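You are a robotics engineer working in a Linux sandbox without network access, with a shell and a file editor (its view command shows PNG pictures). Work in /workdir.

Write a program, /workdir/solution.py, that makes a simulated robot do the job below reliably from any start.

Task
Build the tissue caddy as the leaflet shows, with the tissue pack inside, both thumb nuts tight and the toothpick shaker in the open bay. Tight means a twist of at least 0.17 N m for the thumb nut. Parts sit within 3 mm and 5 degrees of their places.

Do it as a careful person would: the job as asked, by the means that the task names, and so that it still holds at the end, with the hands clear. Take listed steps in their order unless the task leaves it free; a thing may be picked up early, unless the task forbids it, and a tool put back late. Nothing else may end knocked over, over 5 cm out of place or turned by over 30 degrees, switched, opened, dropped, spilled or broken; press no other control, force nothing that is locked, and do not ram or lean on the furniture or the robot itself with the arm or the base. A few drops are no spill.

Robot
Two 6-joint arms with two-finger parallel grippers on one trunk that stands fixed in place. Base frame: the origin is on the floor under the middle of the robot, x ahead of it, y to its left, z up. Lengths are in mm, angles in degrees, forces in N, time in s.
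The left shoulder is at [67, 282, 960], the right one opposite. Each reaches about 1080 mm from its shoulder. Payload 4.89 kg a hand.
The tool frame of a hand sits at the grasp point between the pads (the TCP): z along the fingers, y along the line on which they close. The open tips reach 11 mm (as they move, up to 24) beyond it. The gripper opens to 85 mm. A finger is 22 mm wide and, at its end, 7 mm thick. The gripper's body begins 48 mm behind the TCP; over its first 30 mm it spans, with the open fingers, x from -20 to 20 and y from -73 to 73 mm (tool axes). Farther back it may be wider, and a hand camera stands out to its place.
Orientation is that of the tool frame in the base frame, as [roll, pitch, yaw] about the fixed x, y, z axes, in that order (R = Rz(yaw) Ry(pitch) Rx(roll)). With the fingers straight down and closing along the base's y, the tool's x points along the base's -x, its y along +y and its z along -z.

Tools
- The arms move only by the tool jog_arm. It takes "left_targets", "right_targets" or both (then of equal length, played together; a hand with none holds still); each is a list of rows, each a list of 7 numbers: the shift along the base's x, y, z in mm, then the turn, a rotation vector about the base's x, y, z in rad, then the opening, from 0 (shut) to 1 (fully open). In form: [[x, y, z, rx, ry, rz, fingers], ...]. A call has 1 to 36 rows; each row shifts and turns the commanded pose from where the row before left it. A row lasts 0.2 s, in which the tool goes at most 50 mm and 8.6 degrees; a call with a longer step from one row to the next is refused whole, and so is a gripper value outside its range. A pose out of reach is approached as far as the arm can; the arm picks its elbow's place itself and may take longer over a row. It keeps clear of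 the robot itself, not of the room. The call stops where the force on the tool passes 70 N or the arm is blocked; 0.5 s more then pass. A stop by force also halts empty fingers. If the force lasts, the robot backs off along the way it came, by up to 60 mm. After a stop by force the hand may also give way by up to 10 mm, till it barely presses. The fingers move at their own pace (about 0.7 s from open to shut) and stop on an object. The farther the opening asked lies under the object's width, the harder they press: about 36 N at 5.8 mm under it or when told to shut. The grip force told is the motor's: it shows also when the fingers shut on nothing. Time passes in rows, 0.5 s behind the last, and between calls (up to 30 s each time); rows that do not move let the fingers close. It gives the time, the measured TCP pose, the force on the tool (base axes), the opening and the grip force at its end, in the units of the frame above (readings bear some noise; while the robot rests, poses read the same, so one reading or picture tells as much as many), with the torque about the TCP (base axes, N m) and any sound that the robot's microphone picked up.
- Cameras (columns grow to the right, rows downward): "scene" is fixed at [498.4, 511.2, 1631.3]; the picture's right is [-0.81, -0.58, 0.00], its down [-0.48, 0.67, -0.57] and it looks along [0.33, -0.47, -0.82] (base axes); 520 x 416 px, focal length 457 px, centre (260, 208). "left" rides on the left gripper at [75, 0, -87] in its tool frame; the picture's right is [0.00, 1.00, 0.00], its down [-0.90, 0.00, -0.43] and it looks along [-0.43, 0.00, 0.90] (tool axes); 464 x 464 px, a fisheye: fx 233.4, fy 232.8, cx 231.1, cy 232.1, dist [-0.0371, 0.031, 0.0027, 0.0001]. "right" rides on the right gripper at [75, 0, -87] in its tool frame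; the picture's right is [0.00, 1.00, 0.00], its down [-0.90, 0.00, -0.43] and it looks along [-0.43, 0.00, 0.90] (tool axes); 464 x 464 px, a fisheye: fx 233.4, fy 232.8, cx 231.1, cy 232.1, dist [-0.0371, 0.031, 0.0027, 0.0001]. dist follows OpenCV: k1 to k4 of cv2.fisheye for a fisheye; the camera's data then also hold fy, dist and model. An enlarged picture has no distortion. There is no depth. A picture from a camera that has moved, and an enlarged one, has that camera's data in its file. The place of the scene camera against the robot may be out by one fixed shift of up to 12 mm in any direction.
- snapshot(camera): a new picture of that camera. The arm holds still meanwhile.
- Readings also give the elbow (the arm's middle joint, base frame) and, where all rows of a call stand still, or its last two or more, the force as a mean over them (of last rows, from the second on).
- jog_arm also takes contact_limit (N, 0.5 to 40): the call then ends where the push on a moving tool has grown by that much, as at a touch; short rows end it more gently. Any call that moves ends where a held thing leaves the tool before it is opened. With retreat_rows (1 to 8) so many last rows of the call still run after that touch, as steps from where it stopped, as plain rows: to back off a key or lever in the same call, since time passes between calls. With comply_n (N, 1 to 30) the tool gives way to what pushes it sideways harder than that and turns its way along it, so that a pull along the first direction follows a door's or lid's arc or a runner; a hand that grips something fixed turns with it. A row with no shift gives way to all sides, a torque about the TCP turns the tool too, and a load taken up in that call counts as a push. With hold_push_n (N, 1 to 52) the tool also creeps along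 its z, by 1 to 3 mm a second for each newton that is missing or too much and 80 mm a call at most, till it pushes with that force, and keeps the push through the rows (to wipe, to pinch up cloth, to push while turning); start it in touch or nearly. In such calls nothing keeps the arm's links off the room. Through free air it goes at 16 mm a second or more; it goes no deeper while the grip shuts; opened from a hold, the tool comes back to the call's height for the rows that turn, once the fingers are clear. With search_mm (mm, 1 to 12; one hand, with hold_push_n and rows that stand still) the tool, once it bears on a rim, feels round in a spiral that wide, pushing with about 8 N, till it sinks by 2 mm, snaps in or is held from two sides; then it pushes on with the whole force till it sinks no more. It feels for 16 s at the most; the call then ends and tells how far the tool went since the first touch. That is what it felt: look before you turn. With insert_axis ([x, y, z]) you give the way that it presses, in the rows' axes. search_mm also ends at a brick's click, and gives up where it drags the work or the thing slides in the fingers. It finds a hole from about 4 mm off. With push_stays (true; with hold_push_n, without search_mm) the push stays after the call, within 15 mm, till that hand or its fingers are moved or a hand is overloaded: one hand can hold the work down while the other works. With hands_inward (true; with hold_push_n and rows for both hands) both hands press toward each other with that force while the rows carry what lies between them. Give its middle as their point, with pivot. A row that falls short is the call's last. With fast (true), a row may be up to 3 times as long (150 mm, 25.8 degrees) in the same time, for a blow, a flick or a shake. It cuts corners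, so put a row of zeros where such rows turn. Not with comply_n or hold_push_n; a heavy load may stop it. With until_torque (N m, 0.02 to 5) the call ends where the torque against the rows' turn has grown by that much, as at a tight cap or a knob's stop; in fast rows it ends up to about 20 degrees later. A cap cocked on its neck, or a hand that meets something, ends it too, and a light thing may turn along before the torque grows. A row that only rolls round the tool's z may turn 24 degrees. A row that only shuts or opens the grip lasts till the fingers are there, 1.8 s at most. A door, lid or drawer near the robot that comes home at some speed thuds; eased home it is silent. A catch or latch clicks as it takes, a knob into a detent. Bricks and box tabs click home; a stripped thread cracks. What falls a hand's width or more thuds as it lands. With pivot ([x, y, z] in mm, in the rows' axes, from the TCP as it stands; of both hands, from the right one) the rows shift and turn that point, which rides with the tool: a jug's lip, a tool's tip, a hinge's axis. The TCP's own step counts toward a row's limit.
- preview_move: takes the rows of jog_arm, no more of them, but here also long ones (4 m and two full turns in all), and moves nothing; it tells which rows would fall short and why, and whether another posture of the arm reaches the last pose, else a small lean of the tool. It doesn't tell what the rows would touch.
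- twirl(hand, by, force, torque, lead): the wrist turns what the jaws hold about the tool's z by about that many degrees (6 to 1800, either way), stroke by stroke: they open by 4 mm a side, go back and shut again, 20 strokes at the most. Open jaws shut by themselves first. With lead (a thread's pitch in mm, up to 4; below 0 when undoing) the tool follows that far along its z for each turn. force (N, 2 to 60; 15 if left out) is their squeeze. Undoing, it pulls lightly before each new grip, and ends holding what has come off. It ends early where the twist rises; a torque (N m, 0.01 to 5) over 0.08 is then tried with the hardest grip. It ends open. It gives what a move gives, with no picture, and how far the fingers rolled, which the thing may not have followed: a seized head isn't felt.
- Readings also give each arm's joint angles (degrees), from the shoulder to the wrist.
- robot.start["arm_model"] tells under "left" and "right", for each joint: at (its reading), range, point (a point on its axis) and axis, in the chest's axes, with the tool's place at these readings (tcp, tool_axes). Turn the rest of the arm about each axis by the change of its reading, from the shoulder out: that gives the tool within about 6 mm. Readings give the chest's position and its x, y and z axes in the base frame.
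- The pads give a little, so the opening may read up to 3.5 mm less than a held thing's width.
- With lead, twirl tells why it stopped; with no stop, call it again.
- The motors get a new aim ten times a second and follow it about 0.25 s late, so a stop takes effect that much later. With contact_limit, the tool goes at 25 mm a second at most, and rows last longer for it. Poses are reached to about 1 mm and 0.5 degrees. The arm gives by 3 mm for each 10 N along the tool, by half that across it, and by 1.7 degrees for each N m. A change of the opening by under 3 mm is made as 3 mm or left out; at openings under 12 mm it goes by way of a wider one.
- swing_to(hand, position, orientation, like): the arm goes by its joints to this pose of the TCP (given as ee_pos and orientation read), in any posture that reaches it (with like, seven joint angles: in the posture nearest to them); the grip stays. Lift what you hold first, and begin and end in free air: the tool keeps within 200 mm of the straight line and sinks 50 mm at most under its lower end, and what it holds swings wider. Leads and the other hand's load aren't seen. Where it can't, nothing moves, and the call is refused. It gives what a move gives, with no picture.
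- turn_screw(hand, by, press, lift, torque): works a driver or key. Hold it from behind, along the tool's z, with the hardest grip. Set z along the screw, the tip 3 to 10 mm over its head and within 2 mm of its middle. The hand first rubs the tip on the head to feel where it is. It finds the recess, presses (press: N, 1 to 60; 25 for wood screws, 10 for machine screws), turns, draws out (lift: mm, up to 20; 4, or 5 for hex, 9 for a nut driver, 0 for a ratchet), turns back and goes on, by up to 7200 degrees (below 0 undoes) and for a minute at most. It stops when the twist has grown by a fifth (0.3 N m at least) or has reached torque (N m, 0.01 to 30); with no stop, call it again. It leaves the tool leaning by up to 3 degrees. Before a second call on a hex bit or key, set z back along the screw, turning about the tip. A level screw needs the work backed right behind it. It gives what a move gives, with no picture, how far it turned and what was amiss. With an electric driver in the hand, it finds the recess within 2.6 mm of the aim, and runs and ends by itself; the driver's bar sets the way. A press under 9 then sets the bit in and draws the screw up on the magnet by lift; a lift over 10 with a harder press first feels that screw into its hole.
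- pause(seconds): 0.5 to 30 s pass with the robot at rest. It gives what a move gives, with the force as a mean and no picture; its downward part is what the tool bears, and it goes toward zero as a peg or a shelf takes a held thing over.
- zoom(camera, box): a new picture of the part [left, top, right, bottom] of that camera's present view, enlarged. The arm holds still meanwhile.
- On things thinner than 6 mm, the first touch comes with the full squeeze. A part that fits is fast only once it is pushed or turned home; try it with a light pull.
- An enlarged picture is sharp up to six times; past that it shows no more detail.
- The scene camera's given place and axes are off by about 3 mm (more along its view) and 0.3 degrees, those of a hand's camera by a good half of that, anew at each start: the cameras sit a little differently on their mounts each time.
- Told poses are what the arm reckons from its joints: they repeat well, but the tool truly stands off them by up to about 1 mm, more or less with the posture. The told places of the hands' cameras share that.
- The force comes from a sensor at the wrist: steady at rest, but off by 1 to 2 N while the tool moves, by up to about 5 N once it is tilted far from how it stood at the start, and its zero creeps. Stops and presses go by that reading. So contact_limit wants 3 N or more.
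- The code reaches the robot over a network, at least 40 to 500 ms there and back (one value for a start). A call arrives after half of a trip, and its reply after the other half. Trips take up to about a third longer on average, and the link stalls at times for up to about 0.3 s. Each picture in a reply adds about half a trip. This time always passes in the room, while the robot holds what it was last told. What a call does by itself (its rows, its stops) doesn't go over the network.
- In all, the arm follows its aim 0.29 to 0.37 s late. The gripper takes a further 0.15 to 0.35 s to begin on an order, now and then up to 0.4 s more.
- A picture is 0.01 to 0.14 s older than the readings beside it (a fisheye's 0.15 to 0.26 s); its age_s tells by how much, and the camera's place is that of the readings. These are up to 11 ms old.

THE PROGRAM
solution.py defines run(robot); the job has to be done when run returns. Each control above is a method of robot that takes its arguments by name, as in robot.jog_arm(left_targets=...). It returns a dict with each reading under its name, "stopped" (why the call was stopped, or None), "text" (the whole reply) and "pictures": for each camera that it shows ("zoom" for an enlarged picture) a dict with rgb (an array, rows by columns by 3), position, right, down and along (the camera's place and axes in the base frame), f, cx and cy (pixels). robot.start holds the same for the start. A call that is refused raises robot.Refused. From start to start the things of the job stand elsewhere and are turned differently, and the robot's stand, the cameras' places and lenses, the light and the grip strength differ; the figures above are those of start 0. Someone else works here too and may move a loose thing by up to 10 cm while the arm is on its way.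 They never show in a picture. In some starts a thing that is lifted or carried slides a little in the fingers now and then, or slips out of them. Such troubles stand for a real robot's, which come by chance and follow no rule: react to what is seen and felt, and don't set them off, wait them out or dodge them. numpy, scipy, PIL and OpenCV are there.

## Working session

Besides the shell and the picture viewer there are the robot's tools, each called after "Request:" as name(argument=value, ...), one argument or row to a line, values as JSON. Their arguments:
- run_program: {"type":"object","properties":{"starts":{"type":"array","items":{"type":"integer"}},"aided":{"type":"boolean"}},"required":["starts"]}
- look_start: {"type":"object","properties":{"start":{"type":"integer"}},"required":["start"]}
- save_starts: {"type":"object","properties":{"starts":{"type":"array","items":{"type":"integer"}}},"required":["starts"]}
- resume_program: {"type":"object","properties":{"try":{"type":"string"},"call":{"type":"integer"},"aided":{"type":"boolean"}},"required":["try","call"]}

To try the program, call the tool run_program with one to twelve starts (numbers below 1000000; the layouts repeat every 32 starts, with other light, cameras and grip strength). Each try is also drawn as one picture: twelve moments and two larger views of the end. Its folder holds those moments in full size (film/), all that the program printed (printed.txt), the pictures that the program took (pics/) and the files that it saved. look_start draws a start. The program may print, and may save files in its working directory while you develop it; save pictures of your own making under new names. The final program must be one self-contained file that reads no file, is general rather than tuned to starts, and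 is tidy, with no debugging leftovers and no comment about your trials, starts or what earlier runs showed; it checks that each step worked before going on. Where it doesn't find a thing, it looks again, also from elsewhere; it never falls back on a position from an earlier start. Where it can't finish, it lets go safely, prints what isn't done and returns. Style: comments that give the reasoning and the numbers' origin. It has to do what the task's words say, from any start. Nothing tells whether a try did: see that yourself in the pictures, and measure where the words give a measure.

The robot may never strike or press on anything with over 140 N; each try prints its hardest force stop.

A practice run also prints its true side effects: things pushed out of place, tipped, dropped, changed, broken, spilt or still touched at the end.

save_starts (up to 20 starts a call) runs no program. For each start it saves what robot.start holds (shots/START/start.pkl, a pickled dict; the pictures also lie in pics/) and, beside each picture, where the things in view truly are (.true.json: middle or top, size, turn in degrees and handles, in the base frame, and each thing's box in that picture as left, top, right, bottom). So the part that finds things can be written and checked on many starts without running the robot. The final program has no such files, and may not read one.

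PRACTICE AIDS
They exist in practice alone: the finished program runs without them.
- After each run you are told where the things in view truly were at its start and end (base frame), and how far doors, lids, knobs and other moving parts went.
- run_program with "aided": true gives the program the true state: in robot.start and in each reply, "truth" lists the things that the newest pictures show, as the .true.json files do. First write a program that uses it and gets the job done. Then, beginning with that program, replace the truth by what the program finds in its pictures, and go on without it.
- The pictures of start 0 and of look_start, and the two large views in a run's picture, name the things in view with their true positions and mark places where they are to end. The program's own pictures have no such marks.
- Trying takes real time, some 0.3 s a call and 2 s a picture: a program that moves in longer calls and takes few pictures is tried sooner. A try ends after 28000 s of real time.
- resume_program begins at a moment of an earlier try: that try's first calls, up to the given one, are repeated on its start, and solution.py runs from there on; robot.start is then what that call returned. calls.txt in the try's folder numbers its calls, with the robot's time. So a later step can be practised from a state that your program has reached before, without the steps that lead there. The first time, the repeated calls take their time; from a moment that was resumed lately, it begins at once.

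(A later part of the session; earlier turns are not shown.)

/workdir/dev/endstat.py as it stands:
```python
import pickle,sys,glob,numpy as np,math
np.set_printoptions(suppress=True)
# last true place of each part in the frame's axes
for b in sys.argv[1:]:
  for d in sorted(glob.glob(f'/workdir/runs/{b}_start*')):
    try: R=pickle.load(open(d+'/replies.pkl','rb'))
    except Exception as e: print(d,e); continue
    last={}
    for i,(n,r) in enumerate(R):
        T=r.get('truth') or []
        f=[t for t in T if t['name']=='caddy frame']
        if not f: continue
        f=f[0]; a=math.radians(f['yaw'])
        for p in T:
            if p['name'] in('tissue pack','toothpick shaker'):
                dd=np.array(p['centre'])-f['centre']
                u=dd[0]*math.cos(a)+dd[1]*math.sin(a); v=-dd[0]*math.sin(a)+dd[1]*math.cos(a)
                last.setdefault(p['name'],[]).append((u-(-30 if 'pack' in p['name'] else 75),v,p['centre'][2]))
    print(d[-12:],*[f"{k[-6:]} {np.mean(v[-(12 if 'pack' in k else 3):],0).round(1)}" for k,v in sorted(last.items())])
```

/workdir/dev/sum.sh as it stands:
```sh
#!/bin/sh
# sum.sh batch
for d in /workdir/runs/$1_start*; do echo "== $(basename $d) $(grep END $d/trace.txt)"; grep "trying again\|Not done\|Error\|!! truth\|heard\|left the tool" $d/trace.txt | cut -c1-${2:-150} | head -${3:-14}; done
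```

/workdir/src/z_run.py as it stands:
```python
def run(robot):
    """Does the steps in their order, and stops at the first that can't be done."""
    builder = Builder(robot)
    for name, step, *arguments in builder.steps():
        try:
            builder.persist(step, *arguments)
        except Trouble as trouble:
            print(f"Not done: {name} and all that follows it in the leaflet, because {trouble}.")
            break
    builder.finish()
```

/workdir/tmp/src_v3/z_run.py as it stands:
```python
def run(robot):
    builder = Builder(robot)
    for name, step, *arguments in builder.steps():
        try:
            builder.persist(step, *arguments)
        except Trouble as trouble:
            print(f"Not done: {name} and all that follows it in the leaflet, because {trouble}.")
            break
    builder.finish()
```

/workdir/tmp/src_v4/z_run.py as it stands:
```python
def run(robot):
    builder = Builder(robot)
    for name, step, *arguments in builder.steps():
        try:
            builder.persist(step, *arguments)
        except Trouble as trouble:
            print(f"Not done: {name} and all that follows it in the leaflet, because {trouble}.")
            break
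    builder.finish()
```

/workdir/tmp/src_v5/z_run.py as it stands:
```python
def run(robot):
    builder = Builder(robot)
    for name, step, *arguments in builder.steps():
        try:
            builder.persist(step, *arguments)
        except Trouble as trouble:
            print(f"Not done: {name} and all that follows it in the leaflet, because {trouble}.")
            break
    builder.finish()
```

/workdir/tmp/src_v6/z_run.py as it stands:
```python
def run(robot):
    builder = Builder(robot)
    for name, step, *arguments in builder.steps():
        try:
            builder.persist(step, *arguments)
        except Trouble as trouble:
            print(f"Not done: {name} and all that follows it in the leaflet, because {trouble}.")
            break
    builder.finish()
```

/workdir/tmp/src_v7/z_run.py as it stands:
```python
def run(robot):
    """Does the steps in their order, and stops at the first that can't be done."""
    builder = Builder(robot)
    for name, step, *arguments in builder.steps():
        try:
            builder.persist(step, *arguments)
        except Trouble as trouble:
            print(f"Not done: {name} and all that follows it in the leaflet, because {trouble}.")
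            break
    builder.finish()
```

Request:
run_program(
  starts=[47,51,79,83,66,67,74,76],
  aided=true,
)

```text
start 47: the program ran to its end; ended at 450 s after 188 calls; force stops 0; side effects: none; picture: runs/036_start47/film.png
truly, at the start (base frame, mm): caddy frame middle [910.0, 27.0, 787.0], turned 97.0 degrees; cross panel middle [668.0, 215.0, 779.0], turned -32.0 degrees; cross panel middle [720.0, 296.0, 779.0], turned -32.0 degrees; cross panel middle [754.0, 350.0, 779.0], turned -32.0 degrees; long panel middle [771.0, 377.0, 779.0], turned -32.0 degrees; long panel middle [702.0, 269.0, 779.0], turned -32.0 degrees; short panel middle [685.0, 242.0, 779.0], turned -32.0 degrees; short panel middle [737.0, 323.0, 779.0], turned -32.0 degrees; tissue pack middle [758.0, -260.0, 765.0], turned 69.0 degrees; slotted lid middle [926.0, -218.0, 756.0], turned -121.0 degrees; toothpick shaker middle [719.0, -114.0, 783.0], turned 128.0 degrees; thumb nut middle [746.0, 63.0, 747.0], turned -89.0 degrees; thumb nut middle [788.0, 50.0, 747.0], turned 175.0 degrees; panel stand middle [720.0, 296.0, 753.0], turned -122.0 degrees; lid rest middle [926.0, -218.0, 746.0], turned -121.0 degrees
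truly, at the end (base frame, mm): caddy frame middle [782.0, 48.0, 787.0], turned 106.0 degrees; cross panel middle [668.0, 215.0, 779.0], turned -32.0 degrees; cross panel middle [720.0, 296.0, 779.0], turned -32.0 degrees; cross panel middle [754.0, 350.0, 779.0], turned -32.0 degrees; long panel middle [771.0, 377.0, 779.0], turned -32.0 degrees; long panel middle [702.0, 269.0, 779.0], turned -32.0 degrees; short panel middle [685.0, 242.0, 779.0], turned -32.0 degrees; short panel middle [737.0, 323.0, 779.0], turned -32.0 degrees; tissue pack middle [790.0, 18.0, 781.0], turned -73.0 degrees; slotted lid middle [926.0, -218.0, 756.0], turned -121.0 degrees; toothpick shaker middle [719.0, -114.0, 783.0], turned 128.0 degrees; thumb nut middle [628.0, 121.0, 747.0], turned -77.0 degrees; thumb nut middle [648.0, 41.0, 747.0], turned 175.0 degrees; panel stand middle [720.0, 296.0, 753.0], turned -122.0 degrees

start 51: the program ran to its end; ended at 335 s after 152 calls; force stops 0; side effects: none; picture: runs/036_start51/film.png
truly, at the start (base frame, mm): caddy frame middle [859.0, -148.0, 787.0], turned 84.0 degrees; cross panel middle [848.0, 49.0, 779.0], turned 13.0 degrees; cross panel middle [826.0, 142.0, 779.0], turned 13.0 degrees; cross panel middle [811.0, 204.0, 779.0], turned 13.0 degrees; long panel middle [804.0, 236.0, 779.0], turned 13.0 degrees; long panel middle [834.0, 111.0, 779.0], turned 13.0 degrees; short panel middle [841.0, 80.0, 779.0], turned 13.0 degrees; short panel middle [819.0, 173.0, 779.0], turned 13.0 degrees; tissue pack middle [830.0, -408.0, 765.0], turned -72.0 degrees; slotted lid middle [1004.0, -388.0, 756.0], turned -109.0 degrees; toothpick shaker middle [718.0, 36.0, 783.0], turned 174.0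 degrees; thumb nut middle [697.0, -315.0, 747.0], turned 102.0 degrees; thumb nut middle [691.0, -140.0, 747.0], turned 81.0 degrees; panel stand middle [826.0, 142.0, 753.0], turned -77.0 degrees
truly, at the end (base frame, mm): caddy frame middle [709.0, -68.0, 787.0], turned 92.0 degrees; cross panel middle [848.0, 49.0, 779.0], turned 13.0 degrees; cross panel middle [826.0, 142.0, 779.0], turned 13.0 degrees; cross panel middle [811.0, 204.0, 779.0], turned 13.0 degrees; long panel middle [804.0, 236.0, 779.0], turned 13.0 degrees; long panel middle [834.0, 111.0, 779.0], turned 13.0 degrees; short panel middle [841.0, 80.0, 779.0], turned 13.0 degrees; short panel middle [819.0, 173.0, 779.0], turned 13.0 degrees; tissue pack middle [710.0, -98.0, 781.0], turned 92.0 degrees; slotted lid middle [1004.0, -388.0, 756.0], turned -109.0 degrees; toothpick shaker middle [690.0, 120.0, 783.0], turned 174.0 degrees; thumb nut middle [697.0, -315.0, 747.0], turned 102.0 degrees; thumb nut middle [701.0, -400.0, 747.0], turned 51.0 degrees

start 79: the program ran to its end; ended at 347 s after 155 calls; force stops 0; side effects: none; picture: runs/036_start79/film.png
truly, at the start (base frame, mm): caddy frame middle [910.0, 27.0, 787.0], turned 97.0 degrees; cross panel middle [668.0, 215.0, 779.0], turned -32.0 degrees; cross panel middle [720.0, 296.0, 779.0], turned -32.0 degrees; cross panel middle [754.0, 350.0, 779.0], turned -32.0 degrees; long panel middle [771.0, 377.0, 779.0], turned -32.0 degrees; long panel middle [702.0, 269.0, 779.0], turned -32.0 degrees; short panel middle [685.0, 242.0, 779.0], turned -32.0 degrees; short panel middle [737.0, 323.0, 779.0], turned -32.0 degrees; tissue pack middle [758.0, -260.0, 765.0], turned 69.0 degrees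; slotted lid middle [926.0, -218.0, 756.0], turned -121.0 degrees; toothpick shaker middle [719.0, -114.0, 783.0], turned 128.0 degrees; thumb nut middle [746.0, 63.0, 747.0], turned -89.0 degrees; thumb nut middle [788.0, 50.0, 747.0], turned 175.0 degrees; panel stand middle [720.0, 296.0, 753.0], turned -122.0 degrees
truly, at the end (base frame, mm): caddy frame middle [782.0, 49.0, 787.0], turned 106.0 degrees; cross panel middle [668.0, 215.0, 779.0], turned -32.0 degrees; cross panel middle [720.0, 296.0, 779.0], turned -32.0 degrees; cross panel middle [754.0, 350.0, 779.0], turned -32.0 degrees; long panel middle [771.0, 377.0, 779.0], turned -32.0 degrees; long panel middle [702.0, 269.0, 779.0], turned -32.0 degrees; short panel middle [685.0, 242.0, 779.0], turned -32.0 degrees; short panel middle [737.0, 323.0, 779.0], turned -32.0 degrees; tissue pack middle [787.0, 20.0, 781.0], turned 106.0 degrees; slotted lid middle [926.0, -218.0, 756.0], turned -121.0 degrees; toothpick shaker middle [719.0, -114.0, 783.0], turned 128.0 degrees; thumb nut middle [647.0, 60.0, 747.0], turned -89.0 degrees; thumb nut middle [666.0, -19.0, 747.0], turned 175.0 degrees; panel stand middle [720.0, 296.0, 753.0], turned -122.0 degrees

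start 83: the program ran to its end; ended at 388 s after 158 calls; force stops 0; side effects: none; picture: runs/036_start83/film.png
truly, at the start (base frame, mm): caddy frame middle [859.0, -147.0, 787.0], turned 84.0 degrees; cross panel middle [848.0, 49.0, 779.0], turned 13.0 degrees; cross panel middle [826.0, 142.0, 779.0], turned 13.0 degrees; cross panel middle [811.0, 205.0, 779.0], turned 13.0 degrees; long panel middle [804.0, 236.0, 779.0], turned 13.0 degrees; long panel middle [834.0, 111.0, 779.0], turned 13.0 degrees; short panel middle [841.0, 80.0, 779.0], turned 13.0 degrees; short panel middle [819.0, 174.0, 779.0], turned 13.0 degrees; tissue pack middle [831.0, -408.0, 765.0], turned -72.0 degrees; slotted lid middle [1004.0, -387.0, 756.0], turned -109.0 degrees; toothpick shaker middle [718.0, 37.0, 783.0], turned 174.0 degrees; thumb nut middle [698.0, -314.0, 747.0], turned 102.0 degrees; thumb nut middle [691.0, -140.0, 747.0], turned 81.0 degrees; panel stand middle [826.0, 142.0, 753.0], turned -77.0 degrees; lid rest middle [1004.0, -387.0, 746.0], turned -109.0 degrees
truly, at the end (base frame, mm): caddy frame middle [709.0, -69.0, 787.0], turned 93.0 degrees; cross panel middle [848.0, 49.0, 779.0], turned 13.0 degrees; cross panel middle [826.0, 142.0, 779.0], turned 13.0 degrees; cross panel middle [811.0, 205.0, 779.0], turned 13.0 degrees; long panel middle [804.0, 236.0, 779.0], turned 13.0 degrees; long panel middle [834.0, 111.0, 779.0], turned 13.0 degrees; short panel middle [841.0, 80.0, 779.0], turned 13.0 degrees; short panel middle [819.0, 174.0, 779.0], turned 13.0 degrees; tissue pack middle [710.0, -100.0, 781.0], turned 93.0 degrees; slotted lid middle [1004.0, -387.0, 756.0], turned -109.0 degrees; toothpick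 shaker middle [688.0, 119.0, 783.0], turned 174.0 degrees; thumb nut middle [698.0, -314.0, 747.0], turned 102.0 degrees; thumb nut middle [678.0, -242.0, 747.0], turned 80.0 degrees

start 66: the program ran to its end; ended at 576 s after 226 calls; force stops 0; side effects: none; picture: runs/036_start66/film.png
truly, at the start (base frame, mm): caddy frame middle [840.0, -125.0, 787.0], turned 2.0 degrees; cross panel middle [866.0, 124.0, 779.0], turned 5.0 degrees; cross panel middle [857.0, 219.0, 779.0], turned 5.0 degrees; cross panel middle [851.0, 283.0, 779.0], turned 5.0 degrees; long panel middle [848.0, 315.0, 779.0], turned 5.0 degrees; long panel middle [860.0, 187.0, 779.0], turned 5.0 degrees; short panel middle [863.0, 156.0, 779.0], turned 5.0 degrees; short panel middle [854.0, 251.0, 779.0], turned 5.0 degrees; tissue pack middle [717.0, -331.0, 765.0], turned 147.0 degrees; slotted lid middle [850.0, -369.0, 756.0], turned -90.0 degrees; toothpick shaker middle [669.0, 266.0, 783.0], turned 66.0 degrees; thumb nut middle [685.0, -93.0, 747.0], turned 150.0 degrees; thumb nut middle [679.0, -149.0, 747.0], turned -26.0 degrees; black tray middle [215.0, 830.0, 755.0], turned 0.0 degrees; lid rest middle [850.0, -369.0, 746.0], turned -90.0 degrees
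truly, at the end (base frame, mm): caddy frame middle [740.0, 14.0, 787.0], turned -6.0 degrees; cross panel middle [866.0, 124.0, 779.0], turned 5.0 degrees; cross panel middle [857.0, 219.0, 779.0], turned 5.0 degrees; cross panel middle [851.0, 283.0, 779.0], turned 5.0 degrees; long panel middle [848.0, 315.0, 779.0], turned 5.0 degrees; long panel middle [860.0, 187.0, 779.0], turned 5.0 degrees; short panel middle [863.0, 156.0, 779.0], turned 5.0 degrees; short panel middle [854.0, 251.0, 779.0], turned 5.0 degrees; tissue pack middle [710.0, 18.0, 781.0], turned 175.0 degrees; slotted lid middle [850.0, -369.0, 756.0], turned -90.0 degrees; toothpick shaker middle [669.0, 266.0, 783.0], turned 66.0 degrees; thumb nut middle [685.0, -93.0, 747.0], turned 150.0 degrees; thumb nut middle [681.0, -134.0, 747.0], turned -14.0 degrees; lid rest middle [850.0, -369.0, 746.0], turned -90.0 degrees

start 67: the program ran to its end; ended at 291 s after 132 calls; force stops 0; side effects: none; picture: runs/036_start67/film.png
truly, at the start (base frame, mm): caddy frame middle [861.0, -48.0, 787.0], turned -90.0 degrees; cross panel middle [889.0, 132.0, 779.0], turned -16.0 degrees; cross panel middle [914.0, 225.0, 779.0], turned -16.0 degrees; cross panel middle [932.0, 286.0, 779.0], turned -16.0 degrees; long panel middle [940.0, 317.0, 779.0], turned -16.0 degrees; long panel middle [906.0, 194.0, 779.0], turned -16.0 degrees; short panel middle [897.0, 163.0, 779.0], turned -16.0 degrees; short panel middle [923.0, 256.0, 779.0], turned -16.0 degrees; tissue pack middle [734.0, -257.0, 765.0], turned -127.0 degrees; slotted lid middle [895.0, -273.0, 756.0], turned -88.0 degrees; toothpick shaker middle [698.0, 126.0, 783.0], turned 93.0 degrees; thumb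 nut middle [742.0, -52.0, 747.0], turned 128.0 degrees; thumb nut middle [750.0, -156.0, 747.0], turned 8.0 degrees
truly, at the end (base frame, mm): caddy frame middle [752.0, 53.0, 787.0], turned -43.0 degrees; cross panel middle [889.0, 132.0, 779.0], turned -16.0 degrees; cross panel middle [914.0, 225.0, 779.0], turned -16.0 degrees; cross panel middle [932.0, 286.0, 779.0], turned -16.0 degrees; long panel middle [940.0, 317.0, 779.0], turned -16.0 degrees; long panel middle [906.0, 194.0, 779.0], turned -16.0 degrees; short panel middle [897.0, 163.0, 779.0], turned -16.0 degrees; short panel middle [923.0, 256.0, 779.0], turned -16.0 degrees; tissue pack middle [730.0, 74.0, 781.0], turned 137.0 degrees; slotted lid middle [895.0, -273.0, 756.0], turned -88.0 degrees; toothpick shaker middle [659.0, 220.0, 783.0], turned 93.0 degrees; thumb nut middle [742.0, -52.0, 747.0], turned 128.0 degrees; thumb nut middle [750.0, -156.0, 747.0], turned 8.0 degrees

start 74: the program ran to its end; ended at 368 s after 153 calls; force stops 0; side effects: none; picture: runs/036_start74/film.png
truly, at the start (base frame, mm): caddy frame middle [915.0, -84.0, 787.0], turned 93.0 degrees; cross panel middle [889.0, 128.0, 779.0], turned -13.0 degrees; cross panel middle [911.0, 221.0, 779.0], turned -13.0 degrees; cross panel middle [925.0, 284.0, 779.0], turned -13.0 degrees; long panel middle [932.0, 315.0, 779.0], turned -13.0 degrees; long panel middle [904.0, 190.0, 779.0], turned -13.0 degrees; short panel middle [896.0, 159.0, 779.0], turned -13.0 degrees; short panel middle [918.0, 253.0, 779.0], turned -13.0 degrees; tissue pack middle [660.0, -306.0, 765.0], turned -74.0 degrees; slotted lid middle [920.0, -365.0, 756.0], turned -83.0 degrees; toothpick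 shaker middle [764.0, -126.0, 783.0], turned -97.0 degrees; thumb nut middle [664.0, 222.0, 747.0], turned 1.0 degrees; thumb nut middle [641.0, -156.0, 747.0], turned -104.0 degrees; black tray middle [215.0, 830.0, 755.0], turned 0.0 degrees; lid rest middle [920.0, -365.0, 746.0], turned -83.0 degrees
truly, at the end (base frame, mm): caddy frame middle [764.0, 64.0, 787.0], turned 110.0 degrees; cross panel middle [889.0, 128.0, 779.0], turned -13.0 degrees; cross panel middle [911.0, 221.0, 779.0], turned -13.0 degrees; cross panel middle [925.0, 284.0, 779.0], turned -13.0 degrees; long panel middle [932.0, 315.0, 779.0], turned -13.0 degrees; long panel middle [904.0, 190.0, 779.0], turned -13.0 degrees; short panel middle [896.0, 159.0, 779.0], turned -13.0 degrees; short panel middle [918.0, 253.0, 779.0], turned -13.0 degrees; tissue pack middle [773.0, 36.0, 781.0], turned -70.0 degrees; slotted lid middle [920.0, -365.0, 756.0], turned -83.0 degrees; toothpick shaker middle [764.0, -126.0, 783.0], turned -97.0 degrees; thumb nut middle [664.0, 222.0, 747.0], turned 1.0 degrees; thumb nut middle [641.0, -156.0, 747.0], turned -104.0 degrees

start 76: the program ran to its end; ended at 520 s after 205 calls; force stops 0; side effects: none; picture: runs/036_start76/film.png
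truly, at the start (base frame, mm): caddy frame middle [820.0, -103.0, 787.0], turned -87.0 degrees; cross panel middle [781.0, 142.0, 779.0], turned -37.0 degrees; cross panel middle [838.0, 219.0, 779.0], turned -37.0 degrees; cross panel middle [876.0, 271.0, 779.0], turned -37.0 degrees; long panel middle [895.0, 296.0, 779.0], turned -37.0 degrees; long panel middle [819.0, 194.0, 779.0], turned -37.0 degrees; short panel middle [800.0, 168.0, 779.0], turned -37.0 degrees; short panel middle [857.0, 245.0, 779.0], turned -37.0 degrees; tissue pack middle [754.0, -409.0, 765.0], turned -160.0 degrees; slotted lid middle [895.0, -334.0, 756.0], turned -95.0 degrees; toothpick shaker middle [648.0, 78.0, 783.0], turned -32.0 degrees; thumb nut middle [714.0, -12.0, 747.0], turned 134.0 degrees; thumb nut middle [934.0, 1.0, 747.0], turned -52.0 degrees; lid rest middle [895.0, -334.0, 746.0], turned -95.0 degrees; panel stand middle [838.0, 219.0, 753.0], turned -127.0 degrees
truly, at the end (base frame, mm): caddy frame middle [751.0, -54.0, 787.0], turned -119.0 degrees; cross panel middle [781.0, 142.0, 779.0], turned -37.0 degrees; cross panel middle [838.0, 219.0, 779.0], turned -37.0 degrees; cross panel middle [876.0, 271.0, 779.0], turned -37.0 degrees; long panel middle [895.0, 296.0, 779.0], turned -37.0 degrees; long panel middle [819.0, 194.0, 779.0], turned -37.0 degrees; short panel middle [800.0, 168.0, 779.0], turned -37.0 degrees; short panel middle [857.0, 245.0, 779.0], turned -37.0 degrees; tissue pack middle [765.0, -28.0, 781.0], turned 61.0 degrees; slotted lid middle [895.0, -334.0, 756.0], turned -95.0 degrees; toothpick shaker middle [648.0, 78.0, 783.0], turned -32.0 degrees; thumb nut middle [628.0, -21.0, 747.0], turned 134.0 degrees;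 thumb nut middle [934.0, 1.0, 747.0], turned -52.0 degrees; panel stand middle [838.0, 219.0, 753.0], turned -127.0 degrees
```

```bash
cd /workdir && dev/sum.sh 036 150 9 2>&1 | head -50; for s in 66 76; do echo == $s; awk '/INJECTED drop/{f=1} f' runs/036_start$s/trace.txt | grep -E "found|trying|stand_up|tipping|set_aside" | cut -c1-130 | head -16; done
```

```text
== 036_start47 END [188 450s] 67 pictures, cpu 40
      !! truth shaker [ 719. -114.  783.] yaw 128.0 tilt 0 off [-3.95 -4.52 -0.  ] 0
      !! truth thumb nut [733. 122. 747.] yaw -77.0 tilt 0 off [-13.67  60.67  -0.5 ] 0
trying again: the thumb nut isn't where it was
      !! truth tissue pack [ 698. -412.  765.] yaw 89.0 tilt 0 off [ -8.01  -6.82 -86.17] 19
== 036_start51 END [152 335s] 53 pictures, cpu 19
      !! truth tissue pack [ 796. -401.  765.] yaw -46.0 tilt 0 off [ -6.46   4.39 -85.61] 25
== 036_start66 END [226 576s] 81 pictures, cpu 24
      !! truth tissue pack [ 690. -184.  776.] yaw 167.0 tilt 67 off [-12.63   6.38 -75.19] 20
trying again: the tissue pack is lost
trying again: the tissue pack isn't where it was
      !! truth tissue pack [ 709. -195.  807.] yaw -35.0 tilt 90 off [ 18.15 -11.45   6.  ] -7
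      !! truth thumb nut [ 681. -134.  747.] yaw -14.0 tilt 0 off [-1.33 14.15 -0.5 ] 0
== 036_start67 END [132 291s] 46 pictures, cpu 15
      !! truth tissue pack [ 730. -454.  765.] yaw -134.0 tilt 0 off [ -0.9  -14.92 -88.09] -7
      !! truth tissue pack [730.  75. 864.] yaw 137.0 tilt 0 off [  0.31   0.38 -22.8 ] -0
== 036_start74 END [153 368s] 51 pictures, cpu 15
      !! truth tissue pack [ 728. -409.  768.] yaw -62.0 tilt 90 off [-24.64  -2.99 -84.1 ] 12
      !! truth tissue pack [ 736. -409.  801.] yaw 85.0 tilt 90 off [ 7.21 -0.65  0.  ] 23
== 036_start76 END [205 520s] 69 pictures, cpu 22
      !! truth tissue pack [ 754. -409.  765.] yaw -160.0 tilt 0 off [ 0.51 -4.3  -0.  ] 7
      !! truth tissue pack [ 709. -413.  768.] yaw -152.0 tilt 90 off [-25.47 -36.72 -83.44] 8
      !! truth tissue pack [ 710. -413.  801.] yaw -150.0 tilt 90 off [ 0.25 -0.24  0.  ] -33
      !! truth tissue pack [ 708. -401.  801.] yaw 118.0 tilt 90 off [-0.89 -1.   -0.  ] 28
== 036_start79 END [155 347s] 53 pictures, cpu 23
      !! truth tissue pack [ 721. -386.  765.] yaw 57.0 tilt 0 off [  8.51  16.1  -86.82] -12
== 036_start83 END [158 388s] 57 pictures, cpu 21
      !! truth tissue pack [ 735. -427.  765.] yaw -60.0 tilt 0 off [ 26.61 -28.09 -86.49] 11
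trying again: the tissue pack isn't seen in its place
== 66
   found (739.92,14.22,740.00) yaw -5.68 tilt 0.00
trying again: the tissue pack is lost
[143 357s] stand_up tissue pack
   tipping right (-12.364311179933193, array([ -7.9 , -36.04,   0.  ])) to (683.89,-214.33,804.00) yaw -9.45 tilt 90.00
trying again: the tissue pack isn't where it was
   found (739.79,14.28,740.00) yaw -5.69 tilt 0.00
   found (685.81,-206.08,765.03) yaw 167.59 tilt 67.45
[162 409s] stand_up tissue pack
   tipping right (-20.105079067269063, array([ 10.78, -40.56,   0.  ])) to (676.52,-204.04,804.00) yaw -28.46 tilt 90.00
   found (695.32,-214.73,805.45) yaw -35.05 tilt 89.59
   tipping right (61.844059697341144, array([-23.07,  32.01,   0.  ])) to (709.17,-193.92,743.00) yaw -107.43 tilt 0.00
   found (708.39,-195.74,740.00) yaw -107.12 tilt 0.00
== 76
   found (752.24,-54.38,740.00) yaw -118.50 tilt 0.00
   found (698.02,-390.68,768.00) yaw 27.97 tilt 90.00
[120 293s] stand_up tissue pack
   tipping right (27.970364928808955, array([-17.31,  32.59,   0.  ])) to (698.02,-390.68,804.00) yaw -117.23 tilt 90.00
   found (699.49,-390.13,801.00) yaw 0.46 tilt 90.00
[141 353s] set_aside tissue pack
   found (697.71,-378.15,801.00) yaw -164.98 tilt 90.00
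   tipping right (-63.03474889913129, array([32.89, 16.73, -0.  ])) to (709.05,-400.43,743.00) yaw 116.97 tilt 0.00
   found (710.02,-400.61,740.00) yaw 117.47 tilt 0.00
```

```bash
cd /workdir && rm -rf tmp/src_v8 && cp -r src tmp/src_v8 && ./mk.sh dev && tail -c 300 src/z_run.py && grep -c INJECTED solution.py
```

```text
 = Builder(robot)
    for name, step, *arguments in builder.steps():
        try:
            builder.persist(step, *arguments)
        except Trouble as trouble:
            print(f"Not done: {name} and all that follows it in the leaflet, because {trouble}.")
            break
    builder.finish()
1
```

Request:
run_program(
  starts=[256,271,272,273,274,275,276,277,264,260],
  aided=true,
)

```text
start 256: the program ran to its end; ended at 1204 s after 419 calls; force stops 0; side effects: none; picture: runs/037_start256/film.png
truly, at the start (base frame, mm): caddy frame middle [848.0, 42.0, 787.0], turned -98.0 degrees; cross panel middle [905.0, 253.0, 779.0], turned 13.0 degrees; cross panel middle [884.0, 346.0, 779.0], turned 13.0 degrees; cross panel middle [870.0, 409.0, 779.0], turned 13.0 degrees; long panel middle [863.0, 440.0, 779.0], turned 13.0 degrees; long panel middle [891.0, 315.0, 779.0], turned 13.0 degrees; short panel middle [898.0, 284.0, 779.0], turned 13.0 degrees; short panel middle [877.0, 378.0, 779.0], turned 13.0 degrees; tissue pack middle [686.0, -110.0, 765.0], turned -141.0 degrees; slotted lid middle [875.0, -266.0, 756.0], turned -62.0 degrees; toothpick shaker middle [1000.0, 28.0, 783.0], turned 18.0 degrees; thumb nut middle [711.0, 244.0, 747.0], turned -73.0 degrees; thumb nut middle [946.0, -32.0, 747.0], turned -94.0 degrees; lid rest middle [875.0, -266.0, 746.0], turned -62.0 degrees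; panel stand middle [884.0, 346.0, 753.0], turned -77.0 degrees
truly, at the end (base frame, mm): caddy frame middle [782.0, 54.0, 787.0], turned -73.0 degrees; cross panel middle [750.0, 154.0, 787.0], turned 18.0 degrees; cross panel middle [796.0, 11.0, 787.0], turned 18.0 degrees; cross panel middle [814.0, -46.0, 787.0], turned 18.0 degrees; long panel middle [811.0, 94.0, 787.0], turned -73.0 degrees; long panel middle [735.0, 71.0, 787.0], turned -73.0 degrees; short panel middle [766.0, -30.0, 787.0], turned -73.0 degrees; short panel middle [843.0, -4.0, 787.0], turned -73.0 degrees; tissue pack middle [772.0, 83.0, 781.0], turned -72.0 degrees; slotted lid middle [772.0, 83.0, 822.0], turned 108.0 degrees; toothpick shaker middle [805.0, -16.0, 799.0], turned 46.0 degrees; thumb nut middle [712.0, 142.0, 833.0], turned 14.0 degrees; thumb nut middle [834.0, 23.0, 833.0], turned 16.0 degrees; panel stand middle [884.0, 346.0, 753.0], turned -77.0 degrees

start 271: the program ran to its end; ended at 1274 s after 409 calls; force stops 0; side effects: none; picture: runs/037_start271/film.png
truly, at the start (base frame, mm): caddy frame middle [910.0, 27.0, 787.0], turned 97.0 degrees; cross panel middle [668.0, 215.0, 779.0], turned -32.0 degrees; cross panel middle [720.0, 296.0, 779.0], turned -32.0 degrees; cross panel middle [754.0, 350.0, 779.0], turned -32.0 degrees; long panel middle [771.0, 377.0, 779.0], turned -32.0 degrees; long panel middle [702.0, 269.0, 779.0], turned -32.0 degrees; short panel middle [685.0, 242.0, 779.0], turned -32.0 degrees; short panel middle [737.0, 323.0, 779.0], turned -32.0 degrees; tissue pack middle [758.0, -260.0, 765.0], turned 69.0 degrees; slotted lid middle [926.0, -218.0, 756.0], turned -121.0 degrees;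 toothpick shaker middle [719.0, -114.0, 783.0], turned 128.0 degrees; thumb nut middle [746.0, 63.0, 747.0], turned -89.0 degrees; thumb nut middle [788.0, 50.0, 747.0], turned 175.0 degrees; panel stand middle [720.0, 296.0, 753.0], turned -122.0 degrees
truly, at the end (base frame, mm): caddy frame middle [789.0, 51.0, 787.0], turned 108.0 degrees; cross panel middle [776.0, 94.0, 787.0], turned 18.0 degrees; cross panel middle [822.0, -49.0, 787.0], turned 18.0 degrees; cross panel middle [757.0, 151.0, 787.0], turned 18.0 degrees; long panel middle [760.0, 9.0, 787.0], turned -72.0 degrees; long panel middle [836.0, 35.0, 787.0], turned -72.0 degrees; short panel middle [805.0, 134.0, 787.0], turned -72.0 degrees; short panel middle [728.0, 109.0, 787.0], turned -72.0 degrees; tissue pack middle [797.0, 22.0, 781.0], turned 109.0 degrees; slotted lid middle [799.0, 22.0, 822.0], turned -72.0 degrees; toothpick shaker middle [767.0, 123.0, 799.0], turned -132.0 degrees; thumb nut middle [737.0, 81.0, 833.0], turned -79.0 degrees; thumb nut middle [859.0, -37.0, 833.0], turned -178.0 degrees; panel stand middle [719.0, 296.0, 753.0], turned -122.0 degrees

start 272: the program ran to its end; ended at 1081 s after 387 calls; force stops 0; side effects: none; picture: runs/037_start272/film.png
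truly, at the start (base frame, mm): caddy frame middle [913.0, -128.0, 787.0], turned -100.0 degrees; cross panel middle [732.0, 17.0, 779.0], turned -13.0 degrees; cross panel middle [752.0, 110.0, 779.0], turned -13.0 degrees; cross panel middle [766.0, 173.0, 779.0], turned -13.0 degrees; long panel middle [773.0, 204.0, 779.0], turned -13.0 degrees; long panel middle [745.0, 79.0, 779.0], turned -13.0 degrees; short panel middle [739.0, 48.0, 779.0], turned -13.0 degrees; short panel middle [759.0, 142.0, 779.0], turned -13.0 degrees; tissue pack middle [749.0, -175.0, 765.0], turned -139.0 degrees; slotted lid middle [859.0, -427.0, 756.0], turned -56.0 degrees; toothpick shaker middle [724.0, -67.0, 783.0], turned 27.0 degrees; thumb nut middle [657.0, -315.0, 747.0], turned -76.0 degrees; thumb nut middle [735.0, -275.0, 747.0], turned -147.0 degrees; panel stand middle [752.0, 110.0, 753.0], turned -103.0 degrees; lid rest middle [859.0, -427.0, 746.0], turned -56.0 degrees
truly, at the end (base frame, mm): caddy frame middle [734.0, -112.0, 787.0], turned -157.0 degrees; cross panel middle [638.0, -154.0, 787.0], turned -66.0 degrees; cross panel middle [830.0, -70.0, 787.0], turned -67.0 degrees; cross panel middle [693.0, -131.0, 787.0], turned -67.0 degrees; long panel middle [746.0, -64.0, 787.0], turned 23.0 degrees; long panel middle [777.0, -137.0, 787.0], turned 23.0 degrees; short panel middle [649.0, -105.0, 787.0], turned 23.0 degrees; short panel middle [682.0, -179.0, 787.0], turned 23.0 degrees; tissue pack middle [762.0, -100.0, 781.0], turned -156.0 degrees; slotted lid middle [762.0, -100.0, 822.0], turned 24.0 degrees; toothpick shaker middle [666.0, -141.0, 799.0], turned 103.0 degrees; thumb nut middle [815.0, -33.0, 833.0], turned 67.0 degrees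; thumb nut middle [709.0, -167.0, 833.0], turned -25.0 degrees; lid rest middle [859.0, -427.0, 746.0], turned -56.0 degrees; panel stand middle [753.0, 111.0, 753.0], turned -103.0 degrees

start 273: the program ran to its end; ended at 1283 s after 452 calls; force stops 0; side effects: none; picture: runs/037_start273/film.png
truly, at the start (base frame, mm): caddy frame middle [760.0, 7.0, 787.0], turned 18.0 degrees; cross panel middle [849.0, 140.0, 779.0], turned -16.0 degrees; cross panel middle [876.0, 232.0, 779.0], turned -16.0 degrees; cross panel middle [894.0, 293.0, 779.0], turned -16.0 degrees; long panel middle [903.0, 324.0, 779.0], turned -16.0 degrees; long panel middle [867.0, 201.0, 779.0], turned -16.0 degrees; short panel middle [858.0, 170.0, 779.0], turned -16.0 degrees; short panel middle [885.0, 263.0, 779.0], turned -16.0 degrees; tissue pack middle [718.0, -194.0, 765.0], turned -84.0 degrees; slotted lid middle [850.0, -269.0, 756.0], turned -104.0 degrees; toothpick shaker middle [663.0, 142.0, 783.0], turned 79.0 degrees; thumb nut middle [759.0, 171.0, 747.0], turned -162.0 degrees; thumb nut middle [1021.0, -245.0, 747.0], turned -7.0 degrees; lid rest middle [850.0, -269.0, 746.0], turned -104.0 degrees
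truly, at the end (base frame, mm): caddy frame middle [749.0, 8.0, 787.0], turned 11.0 degrees; cross panel middle [793.0, 17.0, 787.0], turned -79.0 degrees; cross panel middle [646.0, -13.0, 787.0], turned -79.0 degrees; cross panel middle [852.0, 28.0, 787.0], turned -79.0 degrees; long panel middle [712.0, 42.0, 787.0], turned 11.0 degrees; long panel middle [728.0, -37.0, 787.0], turned 12.0 degrees; short panel middle [831.0, -16.0, 787.0], turned 11.0 degrees; short panel middle [814.0, 62.0, 787.0], turned 11.0 degrees; tissue pack middle [719.0, 2.0, 781.0], turned -168.0 degrees; slotted lid middle [720.0, 1.0, 822.0], turned -169.0 degrees; toothpick shaker middle [823.0, 22.0, 799.0], turned 122.0 degrees; thumb nut middle [654.0, -52.0, 833.0], turned -65.0 degrees; thumb nut middle [785.0, 56.0, 833.0], turned 57.0 degrees; lid rest middle [850.0, -269.0, 746.0], turned -104.0 degrees

start 274: the program ran to its end; ended at 1049 s after 370 calls; force stops 0; side effects: none; picture: runs/037_start274/film.png
truly, at the start (base frame, mm): caddy frame middle [804.0, -65.0, 787.0], turned -66.0 degrees; cross panel middle [780.0, 121.0, 779.0], turned 2.0 degrees; cross panel middle [776.0, 217.0, 779.0], turned 2.0 degrees; cross panel middle [774.0, 281.0, 779.0], turned 2.0 degrees; long panel middle [773.0, 313.0, 779.0], turned 2.0 degrees; long panel middle [778.0, 185.0, 779.0], turned 2.0 degrees; short panel middle [779.0, 153.0, 779.0], turned 2.0 degrees; short panel middle [775.0, 249.0, 779.0], turned 2.0 degrees; tissue pack middle [755.0, -463.0, 765.0], turned -30.0 degrees; slotted lid middle [934.0, -311.0, 756.0], turned -87.0 degrees; toothpick shaker middle [694.0, -306.0, 783.0], turned 149.0 degrees; thumb nut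 middle [628.0, -131.0, 747.0], turned 7.0 degrees; thumb nut middle [650.0, 19.0, 747.0], turned -113.0 degrees; panel stand middle [776.0, 217.0, 753.0], turned -88.0 degrees; lid rest middle [934.0, -311.0, 746.0], turned -87.0 degrees
truly, at the end (base frame, mm): caddy frame middle [735.0, -65.0, 787.0], turned -114.0 degrees; cross panel middle [692.0, -161.0, 787.0], turned -24.0 degrees; cross panel middle [779.0, 30.0, 787.0], turned -24.0 degrees; cross panel middle [717.0, -106.0, 787.0], turned -24.0 degrees; long panel middle [711.0, -22.0, 787.0], turned -114.0 degrees; long panel middle [784.0, -55.0, 787.0], turned -114.0 degrees; short panel middle [668.0, -117.0, 787.0], turned -114.0 degrees; short panel middle [741.0, -151.0, 787.0], turned -114.0 degrees; tissue pack middle [746.0, -38.0, 781.0], turned 66.0 degrees; slotted lid middle [748.0, -38.0, 822.0], turned 66.0 degrees; toothpick shaker middle [705.0, -133.0, 799.0], turned -151.0 degrees; thumb nut middle [753.0, -123.0, 833.0], turned 98.0 degrees; thumb nut middle [741.0, 47.0, 833.0], turned 8.0 degrees; panel stand middle [776.0, 218.0, 753.0], turned -88.0 degrees

start 275: the program ran to its end; ended at 1125 s after 393 calls; force stops 0; side effects: none; picture: runs/037_start275/film.png
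truly, at the start (base frame, mm): caddy frame middle [859.0, -147.0, 787.0], turned 84.0 degrees; cross panel middle [848.0, 49.0, 779.0], turned 13.0 degrees; cross panel middle [826.0, 142.0, 779.0], turned 13.0 degrees; cross panel middle [811.0, 205.0, 779.0], turned 13.0 degrees; long panel middle [804.0, 236.0, 779.0], turned 13.0 degrees; long panel middle [834.0, 111.0, 779.0], turned 13.0 degrees; short panel middle [841.0, 80.0, 779.0], turned 13.0 degrees; short panel middle [819.0, 174.0, 779.0], turned 13.0 degrees; tissue pack middle [831.0, -408.0, 765.0], turned -72.0 degrees; slotted lid middle [1004.0, -387.0, 756.0], turned -109.0 degrees; toothpick shaker middle [718.0, 37.0, 783.0], turned 174.0 degrees; thumb nut middle [698.0, -314.0, 747.0], turned 102.0 degrees; thumb nut middle [691.0, -140.0, 747.0], turned 81.0 degrees; panel stand middle [826.0, 142.0, 753.0], turned -77.0 degrees
truly, at the end (base frame, mm): caddy frame middle [708.0, -71.0, 787.0], turned 94.0 degrees; cross panel middle [704.0, -27.0, 787.0], turned 4.0 degrees; cross panel middle [714.0, -176.0, 787.0], turned 4.0 degrees; cross panel middle [700.0, 33.0, 787.0], turned 4.0 degrees; long panel middle [749.0, -99.0, 787.0], turned -86.0 degrees; long panel middle [670.0, -104.0, 787.0], turned -86.0 degrees; short panel middle [742.0, 6.0, 787.0], turned -86.0 degrees; short panel middle [662.0, 0.0, 787.0], turned -86.0 degrees; tissue pack middle [709.0, -102.0, 781.0], turned 94.0 degrees; slotted lid middle [709.0, -101.0, 822.0], turned -86.0 degrees; toothpick shaker middle [701.0, 3.0, 799.0], turned 140.0 degrees; thumb nut middle [665.0, -29.0, 833.0], turned -123.0 degrees; thumb nut middle [755.0, -173.0, 833.0], turned 175.0 degrees

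start 276: the program ran to its end; ended at 1011 s after 374 calls; force stops 0; side effects: none; picture: runs/037_start276/film.png
truly, at the start (base frame, mm): caddy frame middle [885.0, -25.0, 787.0], turned -92.0 degrees; cross panel middle [824.0, 191.0, 779.0], turned -15.0 degrees; cross panel middle [849.0, 283.0, 779.0], turned -15.0 degrees; cross panel middle [865.0, 345.0, 779.0], turned -15.0 degrees; long panel middle [874.0, 376.0, 779.0], turned -15.0 degrees; long panel middle [840.0, 252.0, 779.0], turned -15.0 degrees; short panel middle [832.0, 222.0, 779.0], turned -15.0 degrees; short panel middle [857.0, 314.0, 779.0], turned -15.0 degrees; tissue pack middle [687.0, -195.0, 765.0], turned -59.0 degrees; slotted lid middle [872.0, -320.0, 756.0], turned -67.0 degrees; toothpick shaker middle [695.0, 49.0, 783.0], turned 81.0 degrees; thumb nut middle [725.0, 109.0, 747.0], turned -54.0 degrees; thumb nut middle [722.0, -53.0, 747.0], turned 7.0 degrees; panel stand middle [849.0, 283.0, 753.0], turned -105.0 degrees
truly, at the end (base frame, mm): caddy frame middle [768.0, -26.0, 787.0], turned -123.0 degrees; cross panel middle [744.0, -64.0, 787.0], turned -33.0 degrees; cross panel middle [825.0, 62.0, 787.0], turned -33.0 degrees; cross panel middle [711.0, -114.0, 787.0], turned -33.0 degrees; long panel middle [750.0, 20.0, 787.0], turned 57.0 degrees; long panel middle [818.0, -23.0, 787.0], turned 57.0 degrees; short panel middle [761.0, -110.0, 787.0], turned 57.0 degrees; short panel middle [694.0, -67.0, 787.0], turned 57.0 degrees; tissue pack middle [785.0, 0.0, 781.0], turned 57.0 degrees; slotted lid middle [784.0, -1.0, 822.0], turned 57.0 degrees; toothpick shaker middle [728.0, -88.0, 799.0], turned 145.0 degrees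; thumb nut middle [777.0, -85.0, 833.0], turned 20.0 degrees; thumb nut middle [791.0, 84.0, 833.0], turned 95.0 degrees; panel stand middle [849.0, 283.0, 753.0], turned -105.0 degrees; lid rest middle [872.0, -320.0, 746.0], turned -67.0 degrees

start 277: the program ran to its end; ended at 1126 s after 395 calls; force stops 0; side effects: none; picture: runs/037_start277/film.png
truly, at the start (base frame, mm): caddy frame middle [910.0, -89.0, 787.0], turned -149.0 degrees; cross panel middle [882.0, 97.0, 779.0], turned 33.0 degrees; cross panel middle [830.0, 178.0, 779.0], turned 33.0 degrees; cross panel middle [796.0, 232.0, 779.0], turned 33.0 degrees; long panel middle [778.0, 258.0, 779.0], turned 33.0 degrees; long panel middle [847.0, 151.0, 779.0], turned 33.0 degrees; short panel middle [865.0, 124.0, 779.0], turned 33.0 degrees; short panel middle [813.0, 205.0, 779.0], turned 33.0 degrees; tissue pack middle [776.0, -394.0, 765.0], turned -83.0 degrees; slotted lid middle [942.0, -332.0, 756.0], turned -90.0 degrees; toothpick shaker middle [845.0, -282.0, 783.0], turned 92.0 degrees; thumb nut middle [738.0, -106.0, 747.0], turned -4.0 degrees; thumb nut middle [828.0, -488.0, 747.0], turned 173.0 degrees; panel stand middle [830.0, 178.0, 753.0], turned -57.0 degrees
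truly, at the end (base frame, mm): caddy frame middle [735.0, -38.0, 787.0], turned -93.0 degrees; cross panel middle [733.0, -83.0, 787.0], turned -3.0 degrees; cross panel middle [742.0, 67.0, 787.0], turned -3.0 degrees; cross panel middle [730.0, -142.0, 787.0], turned -3.0 degrees; long panel middle [697.0, -5.0, 787.0], turned -93.0 degrees; long panel middle [777.0, -11.0, 787.0], turned -93.0 degrees; short panel middle [691.0, -110.0, 787.0], turned -93.0 degrees; short panel middle [771.0, -114.0, 787.0], turned -93.0 degrees; tissue pack middle [736.0, -6.0, 781.0], turned 87.0 degrees; slotted lid middle [737.0, -7.0, 822.0], turned 87.0 degrees; toothpick shaker middle [732.0, -112.0, 799.0], turned 161.0 degrees; thumb nut middle [701.0, 69.0, 833.0], turned 124.0 degrees; thumb nut middle [773.0, -85.0, 833.0], turned -34.0 degrees

start 264: the program ran to its end; ended at 1487 s after 435 calls; force stops 0; side effects: none; picture: runs/037_start264/film.png
truly, at the start (base frame, mm): caddy frame middle [978.0, -121.0, 787.0], turned -98.0 degrees; cross panel middle [736.0, 73.0, 779.0], turned -10.0 degrees; cross panel middle [751.0, 168.0, 779.0], turned -10.0 degrees; cross panel middle [762.0, 231.0, 779.0], turned -10.0 degrees; long panel middle [767.0, 263.0, 779.0], turned -10.0 degrees; long panel middle [746.0, 136.0, 779.0], turned -10.0 degrees; short panel middle [741.0, 105.0, 779.0], turned -10.0 degrees; short panel middle [757.0, 199.0, 779.0], turned -10.0 degrees; tissue pack middle [816.0, -324.0, 765.0], turned -71.0 degrees; slotted lid middle [951.0, -363.0, 756.0], turned -102.0 degrees; toothpick shaker middle [791.0, -64.0, 783.0], turned 62.0 degrees; thumb nut middle [856.0, 100.0, 747.0], turned -171.0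 degrees; thumb nut middle [755.0, -426.0, 747.0], turned -66.0 degrees; panel stand middle [751.0, 168.0, 753.0], turned -100.0 degrees; lid rest middle [951.0, -363.0, 746.0], turned -102.0 degrees
truly, at the end (base frame, mm): caddy frame middle [723.0, -94.0, 787.0], turned -97.0 degrees; cross panel middle [718.0, -138.0, 787.0], turned -7.0 degrees; cross panel middle [736.0, 11.0, 787.0], turned -7.0 degrees; cross panel middle [711.0, -198.0, 787.0], turned -7.0 degrees; long panel middle [687.0, -60.0, 787.0], turned -97.0 degrees; long panel middle [766.0, -69.0, 787.0], turned -97.0 degrees; short panel middle [674.0, -164.0, 787.0], turned -97.0 degrees; short panel middle [754.0, -173.0, 787.0], turned -97.0 degrees; tissue pack middle [727.0, -64.0, 781.0], turned 83.0 degrees; slotted lid middle [726.0, -64.0, 822.0], turned -97.0 degrees; toothpick shaker middle [714.0, -167.0, 799.0], turned 62.0 degrees; thumb nut middle [758.0, -143.0, 833.0], turned -130.0 degrees; thumb nut middle [696.0, 15.0, 833.0], turned 66.0 degrees; panel stand middle [752.0, 168.0, 753.0], turned -100.0 degrees

start 260: the program ran to its end; ended at 1284 s after 480 calls; force stops 0; side effects: none; picture: runs/037_start260/film.png
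truly, at the start (base frame, mm): caddy frame middle [910.0, -130.0, 787.0], turned -125.0 degrees; cross panel middle [852.0, 72.0, 779.0], turned -4.0 degrees; cross panel middle [859.0, 167.0, 779.0], turned -4.0 degrees; cross panel middle [864.0, 231.0, 779.0], turned -4.0 degrees; long panel middle [866.0, 263.0, 779.0], turned -4.0 degrees; long panel middle [856.0, 135.0, 779.0], turned -4.0 degrees; short panel middle [854.0, 104.0, 779.0], turned -4.0 degrees; short panel middle [861.0, 199.0, 779.0], turned -4.0 degrees; tissue pack middle [758.0, -360.0, 765.0], turned -21.0 degrees; slotted lid middle [960.0, -387.0, 756.0], turned -61.0 degrees; toothpick shaker middle [706.0, -65.0, 783.0], turned 128.0 degrees; thumb nut middle [704.0, -194.0, 747.0], turned -124.0 degrees; thumb nut middle [1000.0, 29.0, 747.0], turned -177.0 degrees; panel stand middle [859.0, 167.0, 753.0], turned -94.0 degrees
truly, at the end (base frame, mm): caddy frame middle [730.0, -18.0, 787.0], turned -83.0 degrees; cross panel middle [742.0, -122.0, 787.0], turned 7.0 degrees; cross panel middle [718.0, 86.0, 787.0], turned 7.0 degrees; cross panel middle [736.0, -62.0, 787.0], turned 7.0 degrees; long panel middle [687.0, 8.0, 787.0], turned -83.0 degrees; long panel middle [767.0, 17.0, 787.0], turned -83.0 degrees; short panel middle [699.0, -96.0, 787.0], turned -83.0 degrees; short panel middle [779.0, -87.0, 787.0], turned -83.0 degrees; tissue pack middle [726.0, 12.0, 781.0], turned 97.0 degrees; slotted lid middle [726.0, 12.0, 822.0], turned 97.0 degrees; toothpick shaker middle [740.0, -92.0, 799.0], turned 86.0 degrees; thumb nut middle [678.0, 82.0, 833.0], turned -37.0 degrees; thumb nut middle [775.0, -58.0, 833.0], turned -171.0 degrees
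```

```bash
cd /workdir && grep -n INJECTED solution.py | cut -c1-160; dev/sum.sh 037 140 8 2>&1 | grep -v "truth" | head -50; python3 dev/endstat.py 037; for d in runs/037_start*; do echo -n "$(grep -c 'torque asked for' $d/trace.txt) "; done; grep -l "leant on" runs/03[5-7]*/trace.txt
```

```text
2112:                print('INJECTED drop of',load[0].name,f'{share:.2f}',arm.pose[:3,3]); return 'the held thing left the tool'
== 037_start256 END [419 1204s] 107 pictures, cpu 42
trying again: the thumb nut isn't where it was
== 037_start260 END [480 1284s] 125 pictures, cpu 54
    [346 824s] jog_arm >> heard: thud | stopped in row 16 (left hand): the held thing left the tool; the commanded pose is now the measured 
trying again: the left arm was stopped: stopped in row 16 (left hand): the held thing left the tool; the commanded pose is now the measured 
== 037_start264 END [435 1487s] 118 pictures, cpu 48
    [57 151s] jog_arm >> stopped in row 27 (right hand): the held thing left the tool; the commanded pose is now the measured one
    [341 1023s] jog_arm >> heard: thud | stopped in row 16 (left hand): the held thing left the tool; the commanded pose is now the measured
trying again: the left arm was stopped: stopped in row 16 (left hand): the held thing left the tool; the commanded pose is now the measured 
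== 037_start271 END [409 1274s] 105 pictures, cpu 40
== 037_start272 END [387 1081s] 105 pictures, cpu 30
== 037_start273 END [452 1282s] 123 pictures, cpu 49
    [187 393s] jog_arm >> stopped in row 5 (left hand): the held thing left the tool; the commanded pose is now the measured one
trying again: the left arm was stopped: stopped in row 5 (left hand): the held thing left the tool; the commanded pose is now the measured o
    [292 605s] jog_arm >> stopped in row 4 (right hand): the held thing left the tool; the commanded pose is now the measured one
trying again: the right arm was stopped: stopped in row 4 (right hand): the held thing left the tool; the commanded pose is now the measured
    [356 883s] jog_arm >> stopped in row 4 (right hand): the held thing left the tool; the commanded pose is now the measured one
== 037_start274 END [370 1049s] 98 pictures, cpu 32
== 037_start275 END [393 1124s] 105 pictures, cpu 35
== 037_start276 END [374 1011s] 98 pictures, cpu 36
== 037_start277 END [395 1126s] 107 pictures, cpu 46
trying again: the thumb nut isn't where it was
037_start256 e pack [ -0.7  -1.1 781. ] shaker [ -1.3   1.5 799. ]
037_start260 e pack [ -0.3  -0.3 781. ] shaker [ -0.3   0.9 799. ]
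037_start264 e pack [ -0.3   0.3 781. ] shaker [ -1.4  -0.  799. ]
037_start271 e pack [ -0.1   1.4 781. ] shaker [  0.3  -1.3 799. ]
037_start272 e pack [ -0.5  -0.1 781. ] shaker [ -1.1   0.1 799. ]
037_start273 e pack [ -0.6  -0.2 781. ] shaker [  0.3  -0.4 799. ]
037_start274 e pack [  0.9  -0.9 781. ] shaker [ -0.7   0.3 799. ]
037_start275 e pack [ -1.    1.2 781. ] shaker [ -0.7   1.8 799. ]
037_start276 e pack [ -1.1   0.1 781. ] shaker [ -1.2   0.2 799. ]
037_start277 e pack [ -2.   -0.7 781. ] shaker [ -0.9   0.9 799. ]
2 2 2 1 2 2 2 2 2 2 
```

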